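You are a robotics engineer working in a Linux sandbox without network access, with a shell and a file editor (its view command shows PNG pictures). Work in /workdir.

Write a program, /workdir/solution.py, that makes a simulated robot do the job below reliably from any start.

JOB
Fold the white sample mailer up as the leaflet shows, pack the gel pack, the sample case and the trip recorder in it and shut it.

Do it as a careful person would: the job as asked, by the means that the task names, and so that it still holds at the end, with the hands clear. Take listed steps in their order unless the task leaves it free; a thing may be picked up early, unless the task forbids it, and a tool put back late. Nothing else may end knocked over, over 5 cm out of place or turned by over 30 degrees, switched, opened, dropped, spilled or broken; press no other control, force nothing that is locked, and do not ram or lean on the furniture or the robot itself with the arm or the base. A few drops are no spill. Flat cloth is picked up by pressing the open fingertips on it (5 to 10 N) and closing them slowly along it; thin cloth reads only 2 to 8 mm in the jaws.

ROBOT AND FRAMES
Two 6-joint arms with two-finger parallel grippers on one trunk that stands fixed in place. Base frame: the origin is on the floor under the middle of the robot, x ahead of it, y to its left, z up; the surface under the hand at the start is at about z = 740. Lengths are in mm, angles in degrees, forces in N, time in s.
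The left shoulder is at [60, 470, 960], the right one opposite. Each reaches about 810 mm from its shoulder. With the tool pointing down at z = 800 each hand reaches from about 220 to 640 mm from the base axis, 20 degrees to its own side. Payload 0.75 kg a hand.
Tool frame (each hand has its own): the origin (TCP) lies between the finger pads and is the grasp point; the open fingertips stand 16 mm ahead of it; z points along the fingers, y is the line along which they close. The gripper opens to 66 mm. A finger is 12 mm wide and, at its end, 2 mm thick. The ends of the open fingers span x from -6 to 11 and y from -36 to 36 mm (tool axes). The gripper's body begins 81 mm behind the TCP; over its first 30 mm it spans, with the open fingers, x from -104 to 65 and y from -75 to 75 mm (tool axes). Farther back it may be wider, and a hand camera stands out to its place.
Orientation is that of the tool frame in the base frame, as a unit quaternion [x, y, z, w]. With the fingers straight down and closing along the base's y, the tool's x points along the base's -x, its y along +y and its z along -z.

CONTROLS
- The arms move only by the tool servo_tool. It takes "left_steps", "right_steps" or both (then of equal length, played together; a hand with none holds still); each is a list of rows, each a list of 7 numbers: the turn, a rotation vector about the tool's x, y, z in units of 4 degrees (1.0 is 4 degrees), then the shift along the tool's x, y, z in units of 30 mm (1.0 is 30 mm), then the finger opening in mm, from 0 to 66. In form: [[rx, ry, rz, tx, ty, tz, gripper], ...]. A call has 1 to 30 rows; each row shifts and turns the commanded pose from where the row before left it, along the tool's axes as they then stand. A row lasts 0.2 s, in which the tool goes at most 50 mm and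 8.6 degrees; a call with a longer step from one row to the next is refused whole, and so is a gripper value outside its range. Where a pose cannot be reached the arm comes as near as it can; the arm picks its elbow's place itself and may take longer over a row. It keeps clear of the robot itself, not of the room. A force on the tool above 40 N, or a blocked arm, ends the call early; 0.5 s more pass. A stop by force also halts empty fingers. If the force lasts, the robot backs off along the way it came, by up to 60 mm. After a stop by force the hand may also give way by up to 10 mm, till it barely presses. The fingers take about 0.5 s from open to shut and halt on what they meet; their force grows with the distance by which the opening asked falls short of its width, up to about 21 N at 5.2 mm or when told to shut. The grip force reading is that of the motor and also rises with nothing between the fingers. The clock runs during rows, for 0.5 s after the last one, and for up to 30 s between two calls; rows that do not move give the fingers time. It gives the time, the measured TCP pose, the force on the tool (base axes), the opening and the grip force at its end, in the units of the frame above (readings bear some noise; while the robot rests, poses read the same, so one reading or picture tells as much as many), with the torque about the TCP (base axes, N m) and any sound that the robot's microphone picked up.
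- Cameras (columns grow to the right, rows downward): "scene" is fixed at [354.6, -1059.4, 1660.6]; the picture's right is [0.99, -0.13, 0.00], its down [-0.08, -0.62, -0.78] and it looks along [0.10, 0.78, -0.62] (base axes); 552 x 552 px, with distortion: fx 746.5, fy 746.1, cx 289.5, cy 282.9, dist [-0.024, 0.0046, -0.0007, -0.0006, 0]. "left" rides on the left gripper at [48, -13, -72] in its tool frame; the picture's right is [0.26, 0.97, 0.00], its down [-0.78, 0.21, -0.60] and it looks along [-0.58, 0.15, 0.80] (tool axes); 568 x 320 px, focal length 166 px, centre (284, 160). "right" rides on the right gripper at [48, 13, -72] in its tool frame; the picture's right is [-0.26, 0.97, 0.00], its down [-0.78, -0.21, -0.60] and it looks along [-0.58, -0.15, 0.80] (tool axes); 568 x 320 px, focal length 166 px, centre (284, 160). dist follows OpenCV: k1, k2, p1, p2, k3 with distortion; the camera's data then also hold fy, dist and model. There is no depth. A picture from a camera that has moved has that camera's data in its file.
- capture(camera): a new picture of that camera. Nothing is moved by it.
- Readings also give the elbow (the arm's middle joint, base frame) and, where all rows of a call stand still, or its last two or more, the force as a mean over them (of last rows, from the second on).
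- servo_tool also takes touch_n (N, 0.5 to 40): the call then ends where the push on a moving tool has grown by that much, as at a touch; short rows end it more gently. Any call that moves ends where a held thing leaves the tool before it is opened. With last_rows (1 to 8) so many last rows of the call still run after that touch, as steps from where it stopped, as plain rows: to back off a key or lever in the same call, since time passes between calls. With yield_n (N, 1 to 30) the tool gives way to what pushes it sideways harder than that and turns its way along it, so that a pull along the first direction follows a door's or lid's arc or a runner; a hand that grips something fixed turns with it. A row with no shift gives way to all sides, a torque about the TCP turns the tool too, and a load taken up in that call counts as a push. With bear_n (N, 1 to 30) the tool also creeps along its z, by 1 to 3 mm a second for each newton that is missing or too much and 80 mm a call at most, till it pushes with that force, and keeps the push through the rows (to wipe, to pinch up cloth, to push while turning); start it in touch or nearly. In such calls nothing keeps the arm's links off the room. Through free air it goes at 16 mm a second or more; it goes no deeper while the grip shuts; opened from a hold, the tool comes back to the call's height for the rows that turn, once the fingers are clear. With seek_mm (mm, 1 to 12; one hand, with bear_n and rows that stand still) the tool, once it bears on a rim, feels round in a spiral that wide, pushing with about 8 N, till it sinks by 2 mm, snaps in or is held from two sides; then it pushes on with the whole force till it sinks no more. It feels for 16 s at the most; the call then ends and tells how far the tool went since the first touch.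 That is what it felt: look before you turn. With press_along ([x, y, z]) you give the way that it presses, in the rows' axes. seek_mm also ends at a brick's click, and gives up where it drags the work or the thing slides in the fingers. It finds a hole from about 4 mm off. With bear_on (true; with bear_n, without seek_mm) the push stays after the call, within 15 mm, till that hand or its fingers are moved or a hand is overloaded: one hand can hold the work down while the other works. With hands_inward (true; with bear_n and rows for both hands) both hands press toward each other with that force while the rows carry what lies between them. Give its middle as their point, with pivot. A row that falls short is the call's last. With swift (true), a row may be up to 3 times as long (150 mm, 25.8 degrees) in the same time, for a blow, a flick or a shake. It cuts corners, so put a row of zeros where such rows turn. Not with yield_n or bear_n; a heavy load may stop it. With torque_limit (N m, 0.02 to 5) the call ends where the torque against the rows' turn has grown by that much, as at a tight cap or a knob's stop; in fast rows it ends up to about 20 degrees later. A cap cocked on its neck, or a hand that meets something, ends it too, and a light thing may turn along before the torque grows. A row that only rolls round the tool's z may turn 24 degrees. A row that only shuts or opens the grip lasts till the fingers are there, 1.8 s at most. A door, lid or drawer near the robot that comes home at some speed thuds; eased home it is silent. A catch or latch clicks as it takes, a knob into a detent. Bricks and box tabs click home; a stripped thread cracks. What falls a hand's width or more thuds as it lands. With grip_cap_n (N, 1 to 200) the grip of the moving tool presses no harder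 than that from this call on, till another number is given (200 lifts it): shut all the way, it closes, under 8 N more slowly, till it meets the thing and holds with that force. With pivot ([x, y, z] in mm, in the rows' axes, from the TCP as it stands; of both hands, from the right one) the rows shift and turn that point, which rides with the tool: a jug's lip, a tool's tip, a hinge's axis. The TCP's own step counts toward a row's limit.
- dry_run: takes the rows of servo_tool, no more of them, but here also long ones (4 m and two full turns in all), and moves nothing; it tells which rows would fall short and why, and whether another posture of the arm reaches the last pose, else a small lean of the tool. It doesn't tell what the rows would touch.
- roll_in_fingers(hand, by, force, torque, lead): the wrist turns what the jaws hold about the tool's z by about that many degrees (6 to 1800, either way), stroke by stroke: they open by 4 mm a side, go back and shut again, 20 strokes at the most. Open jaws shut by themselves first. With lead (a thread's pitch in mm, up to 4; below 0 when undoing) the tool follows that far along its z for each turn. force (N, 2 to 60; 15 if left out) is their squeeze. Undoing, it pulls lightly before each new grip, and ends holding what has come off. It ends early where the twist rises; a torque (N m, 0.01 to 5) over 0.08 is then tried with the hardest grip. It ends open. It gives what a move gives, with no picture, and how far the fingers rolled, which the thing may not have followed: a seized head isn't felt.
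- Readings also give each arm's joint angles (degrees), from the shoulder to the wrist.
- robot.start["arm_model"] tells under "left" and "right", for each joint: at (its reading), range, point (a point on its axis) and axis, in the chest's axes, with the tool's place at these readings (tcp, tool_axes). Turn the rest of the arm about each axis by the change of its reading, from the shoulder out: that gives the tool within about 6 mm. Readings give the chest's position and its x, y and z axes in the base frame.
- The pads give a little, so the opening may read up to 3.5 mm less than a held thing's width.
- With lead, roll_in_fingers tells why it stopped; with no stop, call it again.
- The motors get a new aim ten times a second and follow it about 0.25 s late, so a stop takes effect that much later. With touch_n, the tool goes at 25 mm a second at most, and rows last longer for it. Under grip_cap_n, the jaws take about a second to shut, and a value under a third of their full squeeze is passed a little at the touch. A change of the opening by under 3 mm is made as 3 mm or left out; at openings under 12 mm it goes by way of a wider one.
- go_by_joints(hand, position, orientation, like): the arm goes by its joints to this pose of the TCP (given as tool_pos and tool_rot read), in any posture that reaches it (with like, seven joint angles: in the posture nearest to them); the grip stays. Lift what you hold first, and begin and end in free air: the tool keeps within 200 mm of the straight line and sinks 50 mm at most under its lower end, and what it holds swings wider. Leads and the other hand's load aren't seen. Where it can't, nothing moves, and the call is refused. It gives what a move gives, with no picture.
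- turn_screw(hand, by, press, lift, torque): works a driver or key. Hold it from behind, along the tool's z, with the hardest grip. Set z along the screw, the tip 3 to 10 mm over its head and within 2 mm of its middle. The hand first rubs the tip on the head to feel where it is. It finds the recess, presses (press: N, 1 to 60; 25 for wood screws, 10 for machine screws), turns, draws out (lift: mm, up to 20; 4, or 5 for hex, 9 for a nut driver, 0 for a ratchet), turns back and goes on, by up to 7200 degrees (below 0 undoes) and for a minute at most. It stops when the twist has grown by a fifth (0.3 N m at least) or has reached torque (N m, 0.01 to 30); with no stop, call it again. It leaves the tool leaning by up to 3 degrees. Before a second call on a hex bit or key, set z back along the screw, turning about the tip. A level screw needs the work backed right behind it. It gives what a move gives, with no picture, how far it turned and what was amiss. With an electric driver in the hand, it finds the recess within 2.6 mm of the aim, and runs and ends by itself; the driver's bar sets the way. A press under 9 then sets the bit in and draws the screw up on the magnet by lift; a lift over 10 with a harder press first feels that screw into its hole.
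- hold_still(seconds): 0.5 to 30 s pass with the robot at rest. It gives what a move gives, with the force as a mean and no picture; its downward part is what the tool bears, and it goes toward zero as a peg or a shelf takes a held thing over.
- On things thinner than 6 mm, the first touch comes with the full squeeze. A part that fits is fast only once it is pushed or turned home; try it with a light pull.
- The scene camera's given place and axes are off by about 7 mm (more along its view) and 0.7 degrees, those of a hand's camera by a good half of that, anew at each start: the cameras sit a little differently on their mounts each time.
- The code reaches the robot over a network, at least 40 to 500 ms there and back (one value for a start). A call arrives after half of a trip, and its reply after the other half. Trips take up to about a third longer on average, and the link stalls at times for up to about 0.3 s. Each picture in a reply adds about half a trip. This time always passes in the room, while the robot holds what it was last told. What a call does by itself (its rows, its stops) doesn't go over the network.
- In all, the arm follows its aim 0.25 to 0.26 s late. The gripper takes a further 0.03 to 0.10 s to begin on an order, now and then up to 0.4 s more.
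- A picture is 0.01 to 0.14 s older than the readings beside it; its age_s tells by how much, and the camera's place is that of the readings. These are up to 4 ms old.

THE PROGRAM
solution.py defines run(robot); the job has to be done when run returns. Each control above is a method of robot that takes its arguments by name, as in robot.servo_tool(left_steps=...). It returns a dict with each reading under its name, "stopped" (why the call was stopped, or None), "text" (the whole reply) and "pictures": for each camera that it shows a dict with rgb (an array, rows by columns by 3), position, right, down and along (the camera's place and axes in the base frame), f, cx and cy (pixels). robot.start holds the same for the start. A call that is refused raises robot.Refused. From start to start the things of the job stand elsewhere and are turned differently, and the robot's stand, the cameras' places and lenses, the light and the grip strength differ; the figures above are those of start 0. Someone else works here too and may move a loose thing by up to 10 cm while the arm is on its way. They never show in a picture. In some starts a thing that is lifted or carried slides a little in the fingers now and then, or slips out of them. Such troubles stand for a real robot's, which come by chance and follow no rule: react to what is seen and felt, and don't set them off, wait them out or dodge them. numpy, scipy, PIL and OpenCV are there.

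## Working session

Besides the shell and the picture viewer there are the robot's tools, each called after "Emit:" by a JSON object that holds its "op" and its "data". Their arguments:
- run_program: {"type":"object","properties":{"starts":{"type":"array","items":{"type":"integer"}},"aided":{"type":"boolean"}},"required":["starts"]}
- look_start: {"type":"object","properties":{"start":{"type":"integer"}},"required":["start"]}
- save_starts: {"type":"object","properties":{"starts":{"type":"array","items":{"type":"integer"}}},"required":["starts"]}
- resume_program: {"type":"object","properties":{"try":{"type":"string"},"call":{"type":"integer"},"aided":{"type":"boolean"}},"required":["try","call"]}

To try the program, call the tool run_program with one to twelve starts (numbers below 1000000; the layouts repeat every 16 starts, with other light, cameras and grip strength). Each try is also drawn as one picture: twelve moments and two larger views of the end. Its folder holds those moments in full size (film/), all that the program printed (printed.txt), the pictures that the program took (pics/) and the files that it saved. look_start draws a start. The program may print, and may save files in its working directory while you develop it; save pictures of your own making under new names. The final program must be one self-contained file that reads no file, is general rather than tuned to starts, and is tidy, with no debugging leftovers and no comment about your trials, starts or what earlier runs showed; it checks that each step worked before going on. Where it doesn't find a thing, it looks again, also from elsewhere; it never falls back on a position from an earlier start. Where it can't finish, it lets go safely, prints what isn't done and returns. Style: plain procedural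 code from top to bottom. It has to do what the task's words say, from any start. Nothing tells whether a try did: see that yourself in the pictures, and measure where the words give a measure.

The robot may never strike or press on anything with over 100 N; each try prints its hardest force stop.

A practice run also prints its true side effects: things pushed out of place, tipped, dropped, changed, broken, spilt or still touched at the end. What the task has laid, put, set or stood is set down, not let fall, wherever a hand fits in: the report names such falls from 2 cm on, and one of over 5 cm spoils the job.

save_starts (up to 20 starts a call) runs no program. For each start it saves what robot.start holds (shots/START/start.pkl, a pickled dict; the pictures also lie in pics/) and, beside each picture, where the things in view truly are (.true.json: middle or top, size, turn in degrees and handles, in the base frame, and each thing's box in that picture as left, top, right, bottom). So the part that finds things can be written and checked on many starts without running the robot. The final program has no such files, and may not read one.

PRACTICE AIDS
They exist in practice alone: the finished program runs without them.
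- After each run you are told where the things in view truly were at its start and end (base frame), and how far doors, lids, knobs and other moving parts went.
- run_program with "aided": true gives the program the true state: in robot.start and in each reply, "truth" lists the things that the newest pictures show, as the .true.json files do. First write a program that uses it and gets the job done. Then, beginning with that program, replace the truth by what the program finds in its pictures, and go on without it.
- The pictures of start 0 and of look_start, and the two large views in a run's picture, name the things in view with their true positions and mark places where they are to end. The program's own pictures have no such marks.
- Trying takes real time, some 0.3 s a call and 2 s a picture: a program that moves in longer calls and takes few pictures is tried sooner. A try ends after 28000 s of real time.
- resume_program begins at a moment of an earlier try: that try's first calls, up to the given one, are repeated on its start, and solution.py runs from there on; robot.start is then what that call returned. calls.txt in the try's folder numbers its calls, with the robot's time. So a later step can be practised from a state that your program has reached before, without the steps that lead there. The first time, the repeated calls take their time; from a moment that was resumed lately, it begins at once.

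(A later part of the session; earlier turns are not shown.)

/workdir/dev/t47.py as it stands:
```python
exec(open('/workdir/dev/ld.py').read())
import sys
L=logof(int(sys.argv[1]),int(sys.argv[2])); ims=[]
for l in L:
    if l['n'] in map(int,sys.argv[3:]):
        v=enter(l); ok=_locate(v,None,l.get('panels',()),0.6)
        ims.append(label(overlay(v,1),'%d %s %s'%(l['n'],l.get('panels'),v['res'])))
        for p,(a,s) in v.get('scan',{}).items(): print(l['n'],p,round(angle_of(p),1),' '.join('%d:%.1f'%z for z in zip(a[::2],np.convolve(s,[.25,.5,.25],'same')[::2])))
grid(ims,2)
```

```bash
cd /workdir; for k in 130 138 112; do echo == $k; sed -n '/MARK trip/,$p' runs/078_start$k/dbg.txt | cut -c1-180 | head -34; done
```

```text
== 130
MARK trip 415 t=1222
417 survey r err -7.2 -4.0 -0.5 lid 3/0 flap 49/54 wL 99/85 wR 82/87 beR 82/86
419 claw r w -0.0 -56.3 40.3 | at -1.3 -55.3 38.1 | F -1 1 16 g8.0 | 434 -41 1 t0 sR=89.0
421 behind l w -0.0 158.4 30.2 | at 1.4 157.6 28.7 | F 6 -1 -2 g0.1 | 433 -42 1 t0 back=45.9
422 lid 88 10 l w 0.0 74.6 73.5 | at -2.9 73.5 70.5 | F -6 8 3 g0.1 | 433 -42 1 t1 lid=5.5 back=90.6 beL=90.0 beR=90.0
423 lid 90 30 l w -0.0 53.7 67.9 | at 1.6 56.2 64.5 | F -6 10 5 g0.1 | 433 -42 1 t3 lid=24.4
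424 lid 90 52 l w -0.0 39.0 56.5 | at 1.6 42.0 52.4 | F -6 9 6 g0.0 | 433 -43 1 t3 lid=51.4
425 STOP stopped in row 5 (right hand): the held thing left the tool; the commanded pose is now the lower_lid<shut<attempt
426 alone l w -0.0 39.0 56.5 | at 0.7 43.8 47.2 | F 4 -2 -1 g1.0 | 432 -49 0 t0 lid=49.7
427 ready r w -0.0 -94.0 46.3 | at -0.2 -93.9 43.6 | F 5 3 -2 g0.1 | 433 -53 0 t0 lid=59.0 wL=86.8
428 horn 13.3 r w -0.0 -76.0 46.2 | at -0.4 -78.6 43.9 | F -8 -8 3 g0.1 | 433 -53 0 t0 flap=59.4
429 horn 15.2 r w -0.0 -68.0 47.2 | at 2.4 -73.5 43.8 | F -4 -7 2 g0.0 | 435 -54 0 t0 lid=55.2 flap=73.7
430 horn 15.2 r w -0.0 -61.0 47.3 | at 3.0 -68.1 43.3 | F -8 -11 0 g0.1 | 435 -55 0 t0 lid=52.7 flap=85.3
431 horn 13.0 r w -0.0 -52.0 45.8 | at 7.9 -61.7 42.9 | F -3 -15 4 g1.4 | 439 -53 1 t0 lid=51.8 flap=90.6 beL=93.3 beR=93.2 feL=90.9
432 horn 13.9 r w -0.0 -50.0 38.3 | at 6.0 -58.5 33.2 | F -3 -12 6 g32.2 | 438 -50 1 t0 lid=55.6 flap=96.3 top=90.1 feL=89.6
433 press l w -0.0 38.9 44.8 | at 5.6 40.5 47.6 | F 4 -2 14 g2.2 | 438 -50 1 t0 lid=57.5 flap=95.2 beL=89.5 beR=89.5 inner=88.4
434 press7 l w -0.0 36.5 37.8 | at 5.9 37.8 44.5 | F -5 9 16 g1.0 | 438 -50 1 t0 lid=61.6 flap=101.1
434 press r w -0.0 -50.0 38.3 | at 5.6 -59.9 33.0 | F 1 -1 1 g31.5 | 438 -50 1 t0 
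435 press10 l w -0.0 36.5 37.8 | at 5.6 38.0 42.9 | F -2 6 17 g1.5 | 438 -50 0 t0 lid=64.6 back=89.5
435 press r w -0.0 -50.0 38.3 | at 5.6 -59.9 33.1 | F 1 -2 2 g30.8 | 438 -50 0 t0 
436 press13 l w -0.0 36.5 37.8 | at 5.1 40.2 35.8 | F 3 0 16 g1.6 | 438 -50 1 t0 lid=78.6 flap=99.1 back=85.3
436 press r w -0.0 -50.0 38.3 | at 5.6 -59.9 33.1 | F 1 -1 0 g31.2 | 438 -50 1 t0 
437 press17 l w -0.0 36.5 37.8 | at 5.0 40.4 35.6 | F -1 2 20 g1.8 | 438 -50 1 t0 
437 press r w -0.0 -50.0 38.3 | at 5.6 -59.8 33.1 | F 1 -1 1 g30.5 | 438 -50 1 t0 
438 press21 l w -0.0 36.5 37.8 | at 1.5 43.3 25.9 | F -1 1 17 g1.2 | 436 -49 1 t0 lid=92.0 back=86.7
438 press r w -0.0 -50.0 38.3 | at 4.5 -58.3 33.1 | F 1 0 0 g30.3 | 436 -49 1 t0 
439 captured l w -0.0 36.5 37.8 | at -4.3 39.1 27.0 | F 0 -1 4 g0.8 | 431 -96 2 t8 lid=89.9 flap=92.4
440 shut l w -0.0 31.3 30.1 | at -2.2 38.5 16.1 | F 1 -1 0 g0.1 | 433 -93 1 t0 lid=85.6 flap=91.1
448 locate right None False [(0.3, 313)] err -6.9 47.5 0.5 lid 94/85 flap 84/91 wL 99/87 wR 82/87 beL 83/89 beR 82/89
448 locate right (110, 32) False [(0.3, 313), (0.39, 317), (0.47, 290), (0.33, 284), (0.29, 339)] err -6.9 47.5 0.5 lid 94/85 flap 84/91 wL 99/87 wR 82/87 beL 83/89 beR 82/89
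448 locate right (180, 180) True [(0.3, 313), (0.54, 342), (0.43, 359), (0.31, 382), (0.39, 375)] err -2.8 3.9 179.8 lid 96/85 flap 84/91 wL 99/87 back 90/86 wR 82/87 beL 83/89 beR
448 survey r err -2.8 3.9 179.8 lid 96/85 flap 84/91 wL 99/87 back 90/86 wR 82/87 beL 83/89 beR 82/89 feR 86/89
450 home r w -1.0 -27.5 87.9 | at -3.2 -26.0 86.9 | F 0 0 0 g25.5 | 434 -93 0 t0 
451 home r w -1.0 -27.5 67.9 | at -3.9 -27.4 68.4 | F 1 2 -1 g25.6 | 434 -93 0 t0 
== 138
MARK trip 444 t=1261
446 survey r err -0.9 -1.8 0.0 beR 80/86 wR 83/87
448 claw r w -0.0 -56.3 40.3 | at -2.1 -56.9 37.0 | F -1 0 18 g7.7 | 423 -45 1 t0 
450 behind l w -0.0 160.7 26.4 | at -0.3 161.2 24.8 | F -3 2 0 g0.1 | 423 -45 1 t0 back=42.5
451 lid 88 10 l w 0.0 74.6 73.5 | at -3.6 72.9 71.7 | F -8 8 3 g0.1 | 423 -45 1 t0 beL=90.0 back=90.6 beR=90.0 lid=8.0
452 lid 90 30 l w -0.0 53.7 67.9 | at 2.0 56.1 63.8 | F -8 11 4 g0.1 | 423 -45 1 t0 feR=91.0 front=90.6 lid=28.5
453 lid 90 52 l w -0.0 39.0 56.5 | at 2.1 42.0 51.9 | F -6 9 6 g0.6 | 423 -45 1 t0 lid=52.3
454 alone l w -0.0 39.0 56.5 | at 1.3 43.2 49.4 | F 0 0 2 g0.2 | 423 -45 1 t0 feR=89.5 front=89.3 lid=54.2
455 ready r w -0.0 -94.0 46.3 | at -1.1 -93.7 44.6 | F 3 1 -1 g0.0 | 423 -45 1 t0 lid=71.5
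456 horn 15.0 r w -0.0 -76.0 46.2 | at -2.1 -75.8 44.6 | F -7 -5 3 g0.1 | 423 -45 1 t0 flap=57.2
457 horn 14.2 r w -0.0 -68.0 47.2 | at -0.9 -72.0 45.0 | F -9 -9 1 g0.0 | 424 -46 1 t0 flap=67.4 lid=69.4
458 horn 14.0 r w -0.0 -61.0 47.3 | at -0.0 -66.4 44.0 | F -7 -10 1 g0.1 | 425 -47 1 t0 flap=81.0 lid=67.5
459 horn 15.5 r w -0.0 -52.0 45.8 | at -0.7 -55.2 44.4 | F -11 -17 4 g0.0 | 425 -51 0 t0 front=90.6 wL=86.7 flap=107.6 lid=63.8
460 horn 14.2 r w -0.0 -50.0 38.3 | at -5.3 -49.1 31.5 | F -11 -13 7 g21.2 | 420 -44 1 t0 front=89.3 flap=105.9 lid=70.3
461 press l w -0.0 38.9 44.8 | at -3.0 37.8 40.6 | F 1 -2 10 g0.1 | 420 -44 0 t0 back=85.4 flap=99.8 lid=78.4
462 press7 l w -0.0 36.5 37.8 | at -1.8 35.8 34.1 | F -6 5 9 g0.2 | 422 -45 0 t0 lid=85.0
462 press r w -0.0 -50.0 38.3 | at -4.0 -50.6 31.5 | F 5 4 0 g20.5 | 422 -45 0 t0 
463 press10 l w -0.0 36.5 37.8 | at -2.3 36.1 32.4 | F 3 -5 9 g0.2 | 422 -45 0 t0 lid=86.8
463 press r w -0.0 -50.0 38.3 | at -4.1 -50.4 31.6 | F 5 4 -1 g21.5 | 422 -45 0 t0 
464 captured l w -0.0 36.5 37.8 | at -1.0 38.9 30.6 | F 0 -1 3 g0.1 | 420 -92 0 t9 flap=93.8
465 shut l w -0.0 31.3 30.1 | at 4.1 35.7 30.3 | F -5 7 11 g0.8 | 425 -98 0 t11 flap=92.7
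473 locate right None False [(0.39, 339)] err 1.1 31.3 -0.1 beL 83/89 beR 80/89 flap 84/91 lid 94/85 wR 83/87
473 locate right (110, 32) False [(0.39, 333), (0.43, 342), (0.42, 338), (0.39, 331), (0.39, 362)] err 1.1 31.3 -0.1 beL 83/89 beR 80/89 flap 84/91 lid 94/85 wR 83/87
473 locate right (180, 180) True [(0.39, 333), (0.59, 349), (0.39, 315), (0.63, 323), (0.43, 342)] err 3.0 -4.8 -172.2 beL 83/89 beR 80/89 flap 84/91 lid 93/85 wR 83/87
473 survey r err 3.0 -4.8 -172.2 beL 83/89 beR 80/89 flap 84/91 lid 93/85 wR 83/87
475 home r w -1.1 -27.4 87.9 | at -0.6 -24.9 86.7 | F 3 3 -2 g16.4 | 422 -78 1 t0 flap=91.3 lid=85.3
476 home r w -1.1 -27.4 67.9 | at -0.9 -27.3 67.5 | F 2 1 0 g16.3 | 422 -78 1 t0 
477 home r w -1.1 -27.4 60.9 | at 3.6 -24.4 51.6 | F 2 1 0 g16.2 | 422 -78 1 t0 
478 home r w -1.1 -27.4 54.9 | at 3.1 -23.5 44.5 | F 4 3 4 g16.7 | 422 -78 1 t0 back=87.2 flap=86.0 lid=93.5
479 home r w -1.1 -27.4 48.9 | at 2.9 -24.0 42.1 | F 4 5 7 g15.7 | 422 -78 1 t0 flap=82.9 lid=96.4
480 home r w -1.1 -27.4 43.9 | at 1.6 -25.1 41.9 | F 3 3 11 g17.0 | 423 -76 1 t0 
486 survey r err 0.8 -4.7 -176.0 beL 83/89 beR 80/89 wR 83/87
MARK shut 487 t=1371
== 112
MARK trip 402 t=1028
404 survey r err -4.1 0.2 0.7 feR 87/89 beR 82/85
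406 claw r w -0.0 -56.3 40.3 | at -2.0 -57.0 37.0 | F -4 0 17 g7.2 | 426 -46 0 t0 
408 STOP stopped in row 7 (left hand): the force on the tool passed its limit at 40 N (the readings get_behind_lid<lower_lid<shut
408 behind l w 7.8 200.9 24.3 | at 7.8 200.9 24.3 | F 4 -2 -2 g0.1 | 426 -46 0 t0 
409 lid 88 10 l w 0.0 74.6 73.5 | at -2.2 77.5 72.6 | F -6 7 3 g0.0 | 426 -46 0 t0 beL=89.4 lid=4.0 back=88.7 beR=89.4
410 lid 90 30 l w -0.0 53.7 67.9 | at 1.5 60.0 63.8 | F -6 9 5 g0.1 | 426 -47 0 t1 front=90.4 lid=20.7 back=90.6
411 lid 90 52 l w -0.0 39.0 56.5 | at 2.7 45.4 53.7 | F -5 8 5 g0.6 | 426 -47 0 t0 lid=45.5
412 alone l w -0.0 39.0 56.5 | at 2.0 48.8 48.3 | F -2 4 2 g0.9 | 426 -47 0 t0 front=89.3 lid=49.0
413 ready r w -0.0 -94.0 46.3 | at -2.2 -96.2 42.8 | F -3 -1 -2 g0.1 | 426 -49 0 t0 lid=63.1
414 horn 15.1 r w -0.0 -76.0 46.2 | at -2.2 -75.7 44.6 | F -8 -7 3 g0.1 | 427 -51 0 t0 lid=60.9
415 horn 14.3 r w -0.0 -68.0 47.2 | at -0.8 -72.5 43.3 | F -9 -11 0 g0.0 | 427 -52 0 t0 flap=63.8 lid=59.2
416 horn 14.3 r w -0.0 -61.0 47.3 | at 0.7 -66.9 42.7 | F -9 -13 1 g0.0 | 428 -53 0 t0 flap=76.4 lid=56.4
417 horn 15.1 r w -0.0 -52.0 45.8 | at 2.8 -58.6 42.9 | F -13 -20 6 g0.0 | 430 -55 0 t0 front=90.6 beL=90.5 flap=95.3 lid=52.3 beR=90.4
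418 horn 15.1 r w -0.0 -50.0 38.3 | at 0.3 -55.2 31.4 | F -10 -15 4 g0.2 | 428 -51 0 t0 top=90.7 inner=88.4 flap=100.2 lid=57.7
419 press l w -0.0 38.9 44.8 | at 4.1 45.9 43.6 | F 3 -1 12 g0.7 | 428 -52 0 t0 front=89.3 beL=89.3 flap=96.2 lid=64.8 back=86.6 beR=89.3
420 press7 l w -0.0 36.5 37.8 | at 5.3 41.8 43.0 | F -7 11 17 g0.3 | 428 -52 0 t0 flap=102.5 lid=62.1 back=90.6
420 press r w -0.0 -50.0 38.3 | at 0.5 -57.0 31.0 | F -1 -1 -1 g0.2 | 428 -52 0 t0 
421 press10 l w -0.0 36.5 37.8 | at 5.2 44.2 37.6 | F 2 -2 16 g0.3 | 428 -52 0 t0 flap=98.9 lid=76.1 back=84.7
421 press r w -0.0 -50.0 38.3 | at 0.7 -57.1 31.0 | F 0 0 0 g0.3 | 428 -52 0 t0 
422 press13 l w -0.0 36.5 37.8 | at 4.5 44.1 37.1 | F -4 4 17 g0.4 | 428 -52 0 t0 lid=77.0
422 press r w -0.0 -50.0 38.3 | at 0.6 -56.9 31.0 | F 0 0 0 g0.1 | 428 -52 0 t0 
423 press17 l w -0.0 36.5 37.8 | at 4.1 44.4 35.3 | F 1 0 20 g0.5 | 428 -52 0 t0 flap=100.0 lid=78.8
423 press r w -0.0 -50.0 38.3 | at 0.4 -56.8 31.1 | F 1 0 0 g0.2 | 428 -52 0 t0 
424 press21 l w -0.0 36.5 37.8 | at 4.0 44.5 35.0 | F -1 0 23 g0.6 | 428 -52 0 t0 
424 press r w -0.0 -50.0 38.3 | at 0.3 -56.7 31.1 | F 0 0 0 g0.2 | 428 -52 0 t0 
425 captured l w -0.0 36.5 37.8 | at 0.6 44.1 31.1 | F 1 -1 9 g0.3 | 425 -55 -1 t0 flap=51.0 lid=84.6 back=86.1
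426 shut l w -0.0 31.3 30.1 | at 4.0 36.3 31.7 | F -1 1 10 g1.9 | 429 -60 -1 t0 flap=35.1 back=90.6
434 locate right None False [(0.52, 376)] err -9.4 27.8 3.1 flap 55/46 lid 41/49 beR 82/86
434 locate right (110, 32) True [(0.41, 370), (0.84, 362), (0.73, 347), (0.35, 412), (0.4, 377)] err -3.9 0.0 0.3 flap 53/46 lid 45/49 feR 86/89 beR 82/86
434 survey r err -3.9 0.0 0.3 flap 53/46 lid 45/49 feR 86/89 beR 82/86
436 survey r err -4.1 -0.0 0.3 flap 53/46 lid 45/49 feR 86/89 beR 82/86
438 survey r err -4.5 0.1 0.2 flap 53/46 lid 46/49 feR 86/89 beR 82/86
441 pinch 8.4 r w 35.0 -53.1 25.5 | at 36.5 -51.5 26.3 | F 7 6 0 g32.7 | 430 -73 -2 t0 inner=90.4 beL=86.4 flap=46.3 lid=48.8 back=50.9 beR=86.3
```

```bash
cd /workdir; python3 dev/t47.py 78 130 317 331 345 347 | cut -c1-330
```

```text
317 back wall 43.9 0:-5.0 5:-6.0 10:-6.4 15:-3.7 20:-2.4 25:-2.7 30:-2.2 35:-2.5 40:0.3 45:2.8 50:-2.8 55:-2.3 60:-0.9 65:0.1 70:-1.4 75:-4.1 80:-4.1 85:-4.0 90:-1.1 95:-0.4 100:-1.1 105:-0.6 110:-1.6 115:-1.2
317 left wing 99.7 0:-1.0 5:-1.6 10:-1.7 15:-1.2 20:-0.9 25:0.0 30:0.5 35:1.2 40:0.6 45:0.4 50:-0.4 55:-0.9 60:-1.1 65:-1.2 70:-0.8 75:0.6 80:1.0 85:0.7 90:0.8 95:1.3 100:1.4 105:0.8 110:0.1 115:-0.3
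331 back wall 43.8 0:-4.9 5:-6.1 10:-5.7 15:-4.1 20:-1.4 25:-1.5 30:-0.4 35:-1.0 40:2.3 45:3.5 50:0.7 55:-2.5 60:-1.4 65:-0.5 70:-1.2 75:-2.5 80:-2.0 85:-3.3 90:0.2 95:0.4 100:-1.0 105:-1.5 110:-2.1 115:-2.3
331 right wing 80.0 0:0.1 5:0.1 10:-0.3 15:-0.5 20:-0.5 25:-0.5 30:-0.7 35:-0.7 40:-0.7 45:-0.5 50:0.1 55:1.3 60:1.7 65:2.4 70:3.1 75:4.0 80:4.2 85:3.7 90:1.9 95:0.8 100:-0.2 105:-0.4 110:-0.5 115:-0.6
345 back wall 92.5 0:-1.5 5:-2.1 10:-3.7 15:-0.6 20:1.5 25:2.2 30:1.9 35:3.0 40:3.2 45:0.6 50:0.3 55:0.1 60:0.9 65:2.4 70:1.6 75:1.5 80:2.1 85:1.7 90:3.4 95:4.0 100:2.8 105:2.0 110:1.6 115:1.6
345 flap 53.0 0:-1.4 5:-1.8 10:-1.8 15:-1.7 20:-1.5 25:-1.6 30:-1.9 35:-1.9 40:-2.0 45:-1.9 50:-1.6 55:-1.5 60:-1.6 65:-1.8 70:-1.6 75:-1.3 80:-1.3 85:-1.4 90:-1.3 95:-1.3 100:-1.3 105:-1.1 110:-0.6 115:-0.5
347 back wall 40.2 0:-3.7 5:-4.2 10:-3.7 15:-2.9 20:1.6 25:1.0 30:0.2 35:2.9 40:4.4 45:0.8 50:-0.6 55:-0.3 60:-0.5 65:-1.3 70:-0.0 75:0.7 80:1.1 85:1.2 90:1.5 95:1.3 100:1.3 105:1.0 110:0.7 115:1.0
347 flap 46.8 0:0.1 5:0.5 10:1.7 15:1.2 20:0.3 25:0.2 30:-0.4 35:-0.8 40:-0.8 45:2.4 50:6.4 55:1.1 60:1.3 65:1.8 70:4.3 75:5.1 80:3.1 85:1.5 90:1.0 95:0.2 100:-0.2 105:-0.7 110:-0.9 115:-0.8
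```

View /workdir/v/a.png

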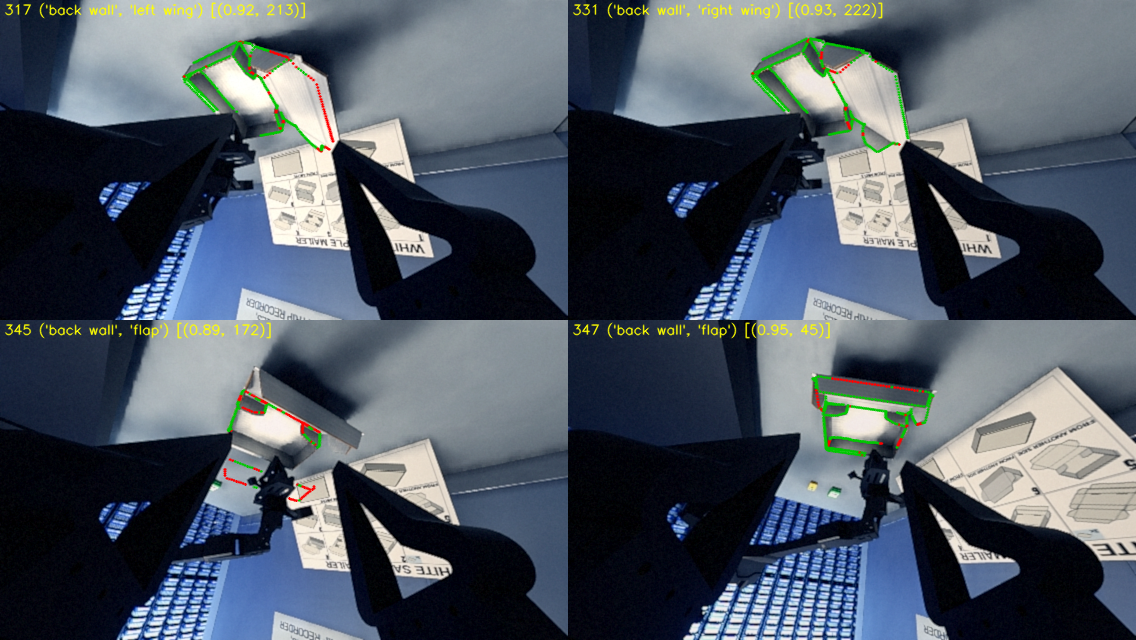

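```bash
cd /workdir; for d in runs/078_start* runs/070_start* runs/066_start*; do echo "$d $(grep -E ' horn .* -50.0 38.3| captured | ready | alone ' $d/dbg.txt | awk -F'|' '{split($1,a," "); n=split($3,b," "); printf "%s[%s%s] ", a[2], (a[2]=="horn"? b[n]" " $2:""), $4}' | sed -E 's/(top|inner|beR|beL|feR|feL|sR|sL|front|wL|wR|back)=-?[0-9.]+ ?//g; s/ +/ /g' | cut -c1-250)"; done; for d in runs/078_start1[1-4]*; do sed -n '/MARK rolled/,/MARK flap/p' $d/dbg.txt | grep -E " bent | off " | sed -n '1,2p;$p' | cut -d'|' -f4 | tr '\n' '|'; sed -n '/MARK rolled/,/MARK flap/p' $d/dbg.txt | grep -E " bent " | tail -1 | cut -d'|' -f2,4; done
```

```text
runs/078_start112 alone[ 426 -47 0 t0 lid=49.0] ready[ 426 -49 0 t0 lid=63.1] horn[g0.2 at 0.3 -55.2 31.4 428 -51 0 t0 flap=100.2 lid=57.7] captured[ 425 -55 -1 t0 flap=51.0 lid=84.6 ] alone[ 425 -46 0 t0 lid=68.5] ready[ 425 -46 0 t0 lid=79.8 ] horn[g0.1 at -3.5 -49.
runs/078_start129 alone[ 418 -40 0 t0 lid=57.0] ready[ 419 -41 0 t0 lid=71.7] horn[g0.1 at -3.8 -51.0 31.5 415 -41 -1 t0 lid=70.3 flap=106.3] captured[ 411 -44 -2 t0 lid=89.2 flap=89.3] 
runs/078_start130 alone[ 432 -49 0 t0 lid=49.7] ready[ 433 -53 0 t0 lid=59.0 ] horn[g32.2 at 6.0 -58.5 33.2 438 -50 1 t0 lid=55.6 flap=96.3 ] captured[ 431 -96 2 t8 lid=89.9 flap=92.4] 
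runs/078_start132 alone[ 427 -46 2 t0 lid=51.0] ready[ 428 -49 1 t0 lid=61.5] horn[g0.9 at -0.6 -56.1 32.6 429 -51 1 t0 flap=98.7 lid=56.9] captured[ 428 -52 0 t0 flap=90.1] 
runs/078_start134 alone[ 423 -47 1 t0 lid=53.0] ready[ 424 -48 1 t0 lid=69.4] horn[g0.0 at -3.7 -53.2 33.0 421 -49 0 t0 lid=65.0] captured[ 419 -52 -1 t0 flap=90.3 lid=87.3] 
runs/078_start135 alone[ 429 -40 2 t0 lid=55.0 ] ready[ 430 -43 2 t0 lid=71.6] horn[g0.1 at -3.3 -50.2 33.9 428 -39 2 t0 lid=69.7 flap=105.4 ] captured[ 425 -39 1 t0 lid=96.0 flap=83.5 ] 
runs/078_start137 alone[ 424 -46 1 t0 lid=54.3] ready[ 425 -48 1 t0 lid=70.1] horn[g0.0 at -2.4 -51.2 32.1 423 -47 1 t0 lid=66.6 ] captured[ 422 -49 0 t0 flap=89.8 lid=88.3] 
runs/078_start138 alone[ 423 -45 1 t0 lid=54.2] ready[ 423 -45 1 t0 lid=71.5] horn[g21.2 at -5.3 -49.1 31.5 420 -44 1 t0 flap=105.9 lid=70.3] captured[ 420 -92 0 t9 flap=93.8] 
runs/078_start139 alone[ 428 -42 1 t0 lid=53.2] ready[ 428 -42 1 t0 lid=70.2] horn[g0.0 at -1.9 -51.1 33.4 426 -42 1 t0 lid=67.1 ] captured[ 423 -43 -1 t0 lid=91.8 flap=87.4] 
runs/078_start141 alone[ 429 -48 0 t0 lid=53.3] ready[ 429 -48 0 t0 lid=68.8] horn[g0.2 at -3.1 -51.0 32.8 427 -49 0 t0 lid=66.5] captured[ 425 -50 -1 t0 flap=89.8] 
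runs/078_start142 alone[ 421 -44 0 t0 lid=56.1] ready[ 421 -44 0 t0 lid=70.2] horn[g0.0 at -3.3 -50.4 33.0 420 -42 -1 t0 lid=67.8 ] captured[ 417 -43 -2 t0 lid=89.5 flap=89.1] 
runs/078_start143 
runs/070_start100 alone[ 423 -47 0 t0 lid=54.7] ready[ 423 -47 0 t0 lid=70.1] horn[g0.1 at -1.5 -51.6 33.6 423 -48 0 t0 lid=66.7] captured[ 419 -49 -1 t0 flap=89.2 lid=89.4] 
runs/070_start102 alone[ 416 -51 -1 t0 lid=52.4] ready[ 417 -53 -1 t0 lid=69.4] horn[g0.4 at -3.0 -50.0 33.4 414 -50 -1 t0 lid=65.8 ] captured[ 412 -53 -2 t0 lid=89.5 flap=89.1] 
runs/070_start103 
runs/070_start104 alone[ 413 -49 -1 t0 lid=53.6] ready[ 413 -49 -1 t0 lid=69.4] horn[g0.5 at -3.0 -50.5 31.9 411 -49 -2 t0 lid=66.3 flap=106.2] captured[ 410 -50 -2 t0 lid=88.6 flap=89.6] 
runs/070_start110 alone[ 430 -41 2 t0 lid=54.3] ready[ 430 -42 2 t0 lid=68.0] horn[g0.8 at -1.5 -52.0 32.9 432 -43 1 t0 lid=63.1 flap=103.8 ] captured[ 431 -44 1 t0 lid=88.0 flap=90.0] 
runs/070_start116 alone[ 425 -51 1 t0 lid=53.8] ready[ 426 -54 2 t0 lid=66.8] horn[g0.0 at 0.3 -50.5 34.9 428 -51 0 t0 flap=100.7 lid=62.1 ] captured[ 425 -53 0 t0 flap=90.6 lid=86.8] 
runs/070_start97 alone[ 425 -48 -1 t0 lid=57.4 ] ready[ 426 -49 -1 t0 lid=73.0] horn[g0.1 at -2.0 -51.6 33.0 425 -48 -1 t0 lid=69.2 flap=105.6] captured[ 422 -51 -2 t0 lid=89.9 flap=88.8] 
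runs/070_start98 alone[ 436 -45 1 t0 lid=52.9 ] ready[ 436 -45 1 t0 lid=69.6] horn[g0.0 at -2.2 -53.3 33.9 434 -49 0 t0 flap=105.3 lid=65.8 ] captured[ 431 -51 -1 t0 flap=90.3] 
runs/066_start10 alone[ 428 -47 1 t0 lid=55.1 ] ready[ 428 -47 0 t0 lid=72.8] horn[g0.6 at -5.4 -49.5 32.7 424 -47 0 t0 lid=69.2 ] captured[ 421 -51 -1 t0 lid=90.1 flap=88.7 ] 
runs/066_start11 alone[ 430 -44 1 t0 lid=55.4 ] ready[ 430 -46 0 t0 lid=68.6] horn[g0.3 at -1.6 -53.6 32.6 430 -47 0 t0 lid=63.3 flap=103.9] captured[ 429 -48 0 t0 lid=88.7 flap=89.6] 
runs/066_start12 alone[ 426 -53 0 t0 lid=55.5] ready[ 427 -56 -1 t0 lid=69.7] horn[g1.4 at -1.0 -52.6 33.3 427 -55 -1 t0 lid=67.1 ] captured[ 425 -63 -3 t0 lid=75.8 flap=60.2] alone[ 427 -51 -1 t0 lid=69.5 ] ready[ 428 -53 -1 t0 ] horn[g1.4 at -0.5 -50.5 33.6 428 -53
runs/066_start13 alone[ 425 -47 0 t0 lid=55.3] ready[ 426 -49 0 t0 lid=69.6] horn[g0.0 at -1.4 -52.8 32.3 426 -48 0 t0 lid=65.9] captured[ 424 -58 -3 t0 flap=60.2 lid=75.7] alone[ 424 -47 0 t0 lid=67.9] ready[ 425 -47 0 t0 lid=69.8 ] horn[g0.1 at -2.7 -50.2 33.3 423 
runs/066_start14 alone[ 426 -42 1 t0 lid=57.2 ] ready[ 427 -45 1 t0 lid=70.0] horn[g0.1 at -1.5 -52.6 33.0 429 -44 1 t0 lid=66.9 flap=106.4] captured[ 426 -47 0 t0 lid=91.3 flap=87.8 ] 
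runs/066_start15 alone[ 417 -49 -3 t0 lid=54.6 ] ready[ 418 -50 -3 t0 lid=70.2] horn[g0.0 at -3.9 -51.8 33.7 415 -49 -3 t0 lid=66.5 ] captured[ 412 -52 -4 t0 flap=90.1 ] 
runs/066_start19 alone[ 418 -43 0 t0 lid=52.5 ] ready[ 420 -46 0 t0 lid=67.0] horn[g0.1 at -3.3 -52.7 33.3 419 -45 0 t0 lid=63.1 flap=104.1] captured[ 416 -47 -1 t0 lid=88.9 flap=89.5 ] 
runs/066_start21 alone[ 420 -45 -1 t0 lid=56.0] ready[ 421 -46 -1 t0 lid=69.9] horn[g0.2 at -4.7 -50.7 32.0 420 -45 -1 t0 flap=106.2 lid=66.1 ] captured[ 418 -91 -1 t5 flap=93.7 ] alone[ 421 -48 -1 t0 lid=69.5] ready[ 421 -49 -1 t0 lid=70.6 ] horn[g0.1 at -2.2 -49.9 
runs/066_start22 alone[ 418 -50 -1 t0 lid=57.5] ready[ 419 -54 -1 t0 lid=69.6] horn[g0.0 at -0.4 -52.1 33.0 419 -52 -1 t0 lid=66.2] captured[ 418 -58 -3 t0 lid=76.0 flap=58.9 ] alone[ 423 -66 -3 t0 lid=68.7] ready[ 423 -66 -3 t0 lid=76.2 ] horn[g0.1 at 7.6 -52.0 46.8
runs/066_start7 alone[ 424 -44 0 t0 lid=54.4 ] ready[ 425 -47 0 t0 lid=69.6] horn[g0.4 at 0.7 -54.1 32.8 427 -48 0 t0 lid=64.5 flap=105.1 ] captured[ 425 -57 -2 t0 lid=75.8 flap=59.3] alone[ 420 -43 0 t0 lid=65.4 ] ready[ 421 -45 0 t0 lid=69.7 ] horn[g0.7 at -5.3 -5
runs/066_start8 alone[ 419 -48 -1 t0 lid=56.0 ] ready[ 419 -50 -1 t0 lid=71.0] horn[g0.1 at -2.4 -54.3 32.9 418 -51 -2 t0 lid=67.0 ] captured[ 417 -53 -2 t0 lid=88.9 flap=89.5] 
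runs/066_start9 alone[ 425 -50 1 t0 lid=55.0] ready[ 426 -51 0 t0 lid=69.8] horn[g22.1 at 0.0 -51.5 32.8 426 -51 0 t0 lid=65.4 ] captured[ 426 -98 0 t6 flap=93.9 lid=74.0] alone[ 421 -51 0 t0 lid=69.4] ready[ 422 -52 -1 t0 lid=70.6] horn[g0.0 at -2.7 -49.7 34.4 421 
 423 -47 -11 t0 wL=-1.4 top=93.1 inner=87.5 beL=89.8 beR=89.8| 423 -48 -12 t0 wL=-0.2 beL=86.4 lid=5.2 back=45.7 beR=85.9| 422 -45 -12 t0 flap=53.6 lid=0.5 back=37.5| at -19.5 168.1 93.7 | 422 -45 -12 t0 flap=93.2 lid=2.0
 416 -40 -10 t1 beL=89.4 beR=89.4 lid=12.1 top=92.4 inner=88.3| 416 -41 -11 t0 beL=85.9 beR=86.1 back=45.6 front=89.6 lid=4.8| 416 -43 -11 t0 back=38.4 lid=2.0 flap=53.2| at -19.8 167.7 96.1 | 416 -42 -11 t0 back=33.9 lid=3.2 flap=92.5
 424 -41 -10 t0 lid=10.7 beL=90.0 beR=90.0 inner=91.0 top=89.7| 423 -40 -11 t0 lid=0.4 back=46.5 beL=86.4 beR=86.2| 426 -38 -12 t0 lid=0.8 flap=54.3 back=41.1| at -19.0 169.4 90.7 | 426 -38 -11 t0 lid=1.9 flap=93.8 back=31.4
 424 -49 -10 t0 front=89.4 beR=89.4 wL=-1.3 beL=89.5| 423 -48 -11 t0 lid=2.6 beR=86.0 back=46.3 beL=86.3| 423 -47 -13 t0 flap=53.3 lid=0.3 back=35.6| at -20.5 170.3 92.1 | 422 -46 -13 t0 flap=92.6 lid=2.1
 422 -50 -11 t0 top=93.3 inner=87.4 front=89.4 beR=89.4 beL=89.4 lid=12.7| 421 -49 -12 t0 back=45.5 beR=86.2 beL=85.9 lid=4.8| 422 -48 -13 t0 back=35.7 flap=53.1 lid=1.7| at -19.5 170.0 93.0 | 423 -48 -13 t0 flap=92.3 lid=3.0
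 424 -38 -11 t0 beR=89.5 lid=11.9 beL=89.5 front=89.5 top=93.6 inner=87.1| 424 -38 -11 t0 beR=85.9 lid=3.2 back=46.3 beL=86.1| 420 -38 -11 t0 lid=0.7 back=37.3 flap=54.4| at -19.3 168.3 91.4 | 419 -38 -11 t0 lid=2.0 flap=94.3
 423 -49 -10 t0 beL=90.0| 423 -49 -11 t0 beR=86.3 back=46.6 front=89.6 lid=3.6 beL=86.2| 423 -48 -12 t0 flap=53.7 back=39.4 lid=0.8| at -18.6 169.0 92.4 | 423 -48 -12 t0 flap=92.9 lid=2.0
 419 -44 -11 t0 beL=89.4 beR=89.4 front=89.4 lid=13.1| 420 -46 -11 t0 beL=86.3 back=45.6 beR=86.2 lid=4.6| 420 -46 -12 t0 back=37.3 flap=53.1 lid=2.8| at -18.4 169.5 91.3 | 420 -46 -12 t0 back=30.7 flap=92.0 lid=4.2
 423 -43 -11 t0 beL=89.5 lid=11.6 front=89.4 beR=89.5| 423 -43 -11 t0 beL=86.4 back=46.2 lid=0.7 beR=86.3| 423 -41 -12 t0 back=39.4 lid=0.7 flap=54.0| at -18.4 168.7 92.2 | 422 -41 -12 t0 back=31.9 lid=2.1 flap=93.5
 421 -47 -10 t0 front=89.4 beR=89.5 beL=89.5| 422 -46 -11 t0 beR=86.4 back=45.7 lid=0.4 beL=85.9| 426 -45 -13 t0 back=39.7 lid=0.8 flap=53.3| at -17.4 170.6 92.8 | 426 -44 -13 t0 back=32.8 lid=2.1 flap=92.5
 419 -44 -11 t0 beL=88.8 beR=88.8 top=80.3| 418 -43 -11 t0 lid=8.4 beL=85.8 back=41.2 beR=85.6 sR=88.8 front=89.6| 420 -43 -12 t0 lid=8.5 flap=52.0 back=36.1| at -19.1 164.0 98.3 | 419 -43 -12 t0 lid=10.5 flap=90.8
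```

```bash
cd /workdir; ls; wc -l src/*
```

```text
dev
final.sh
mk.sh
pics
runs
shots
solution.py
src
start0
v
  417 src/a_core.py
  462 src/b_vision.py
 1094 src/c_steps.py
    2 src/e.py
   98 src/z_dev.py
 2073 total
```

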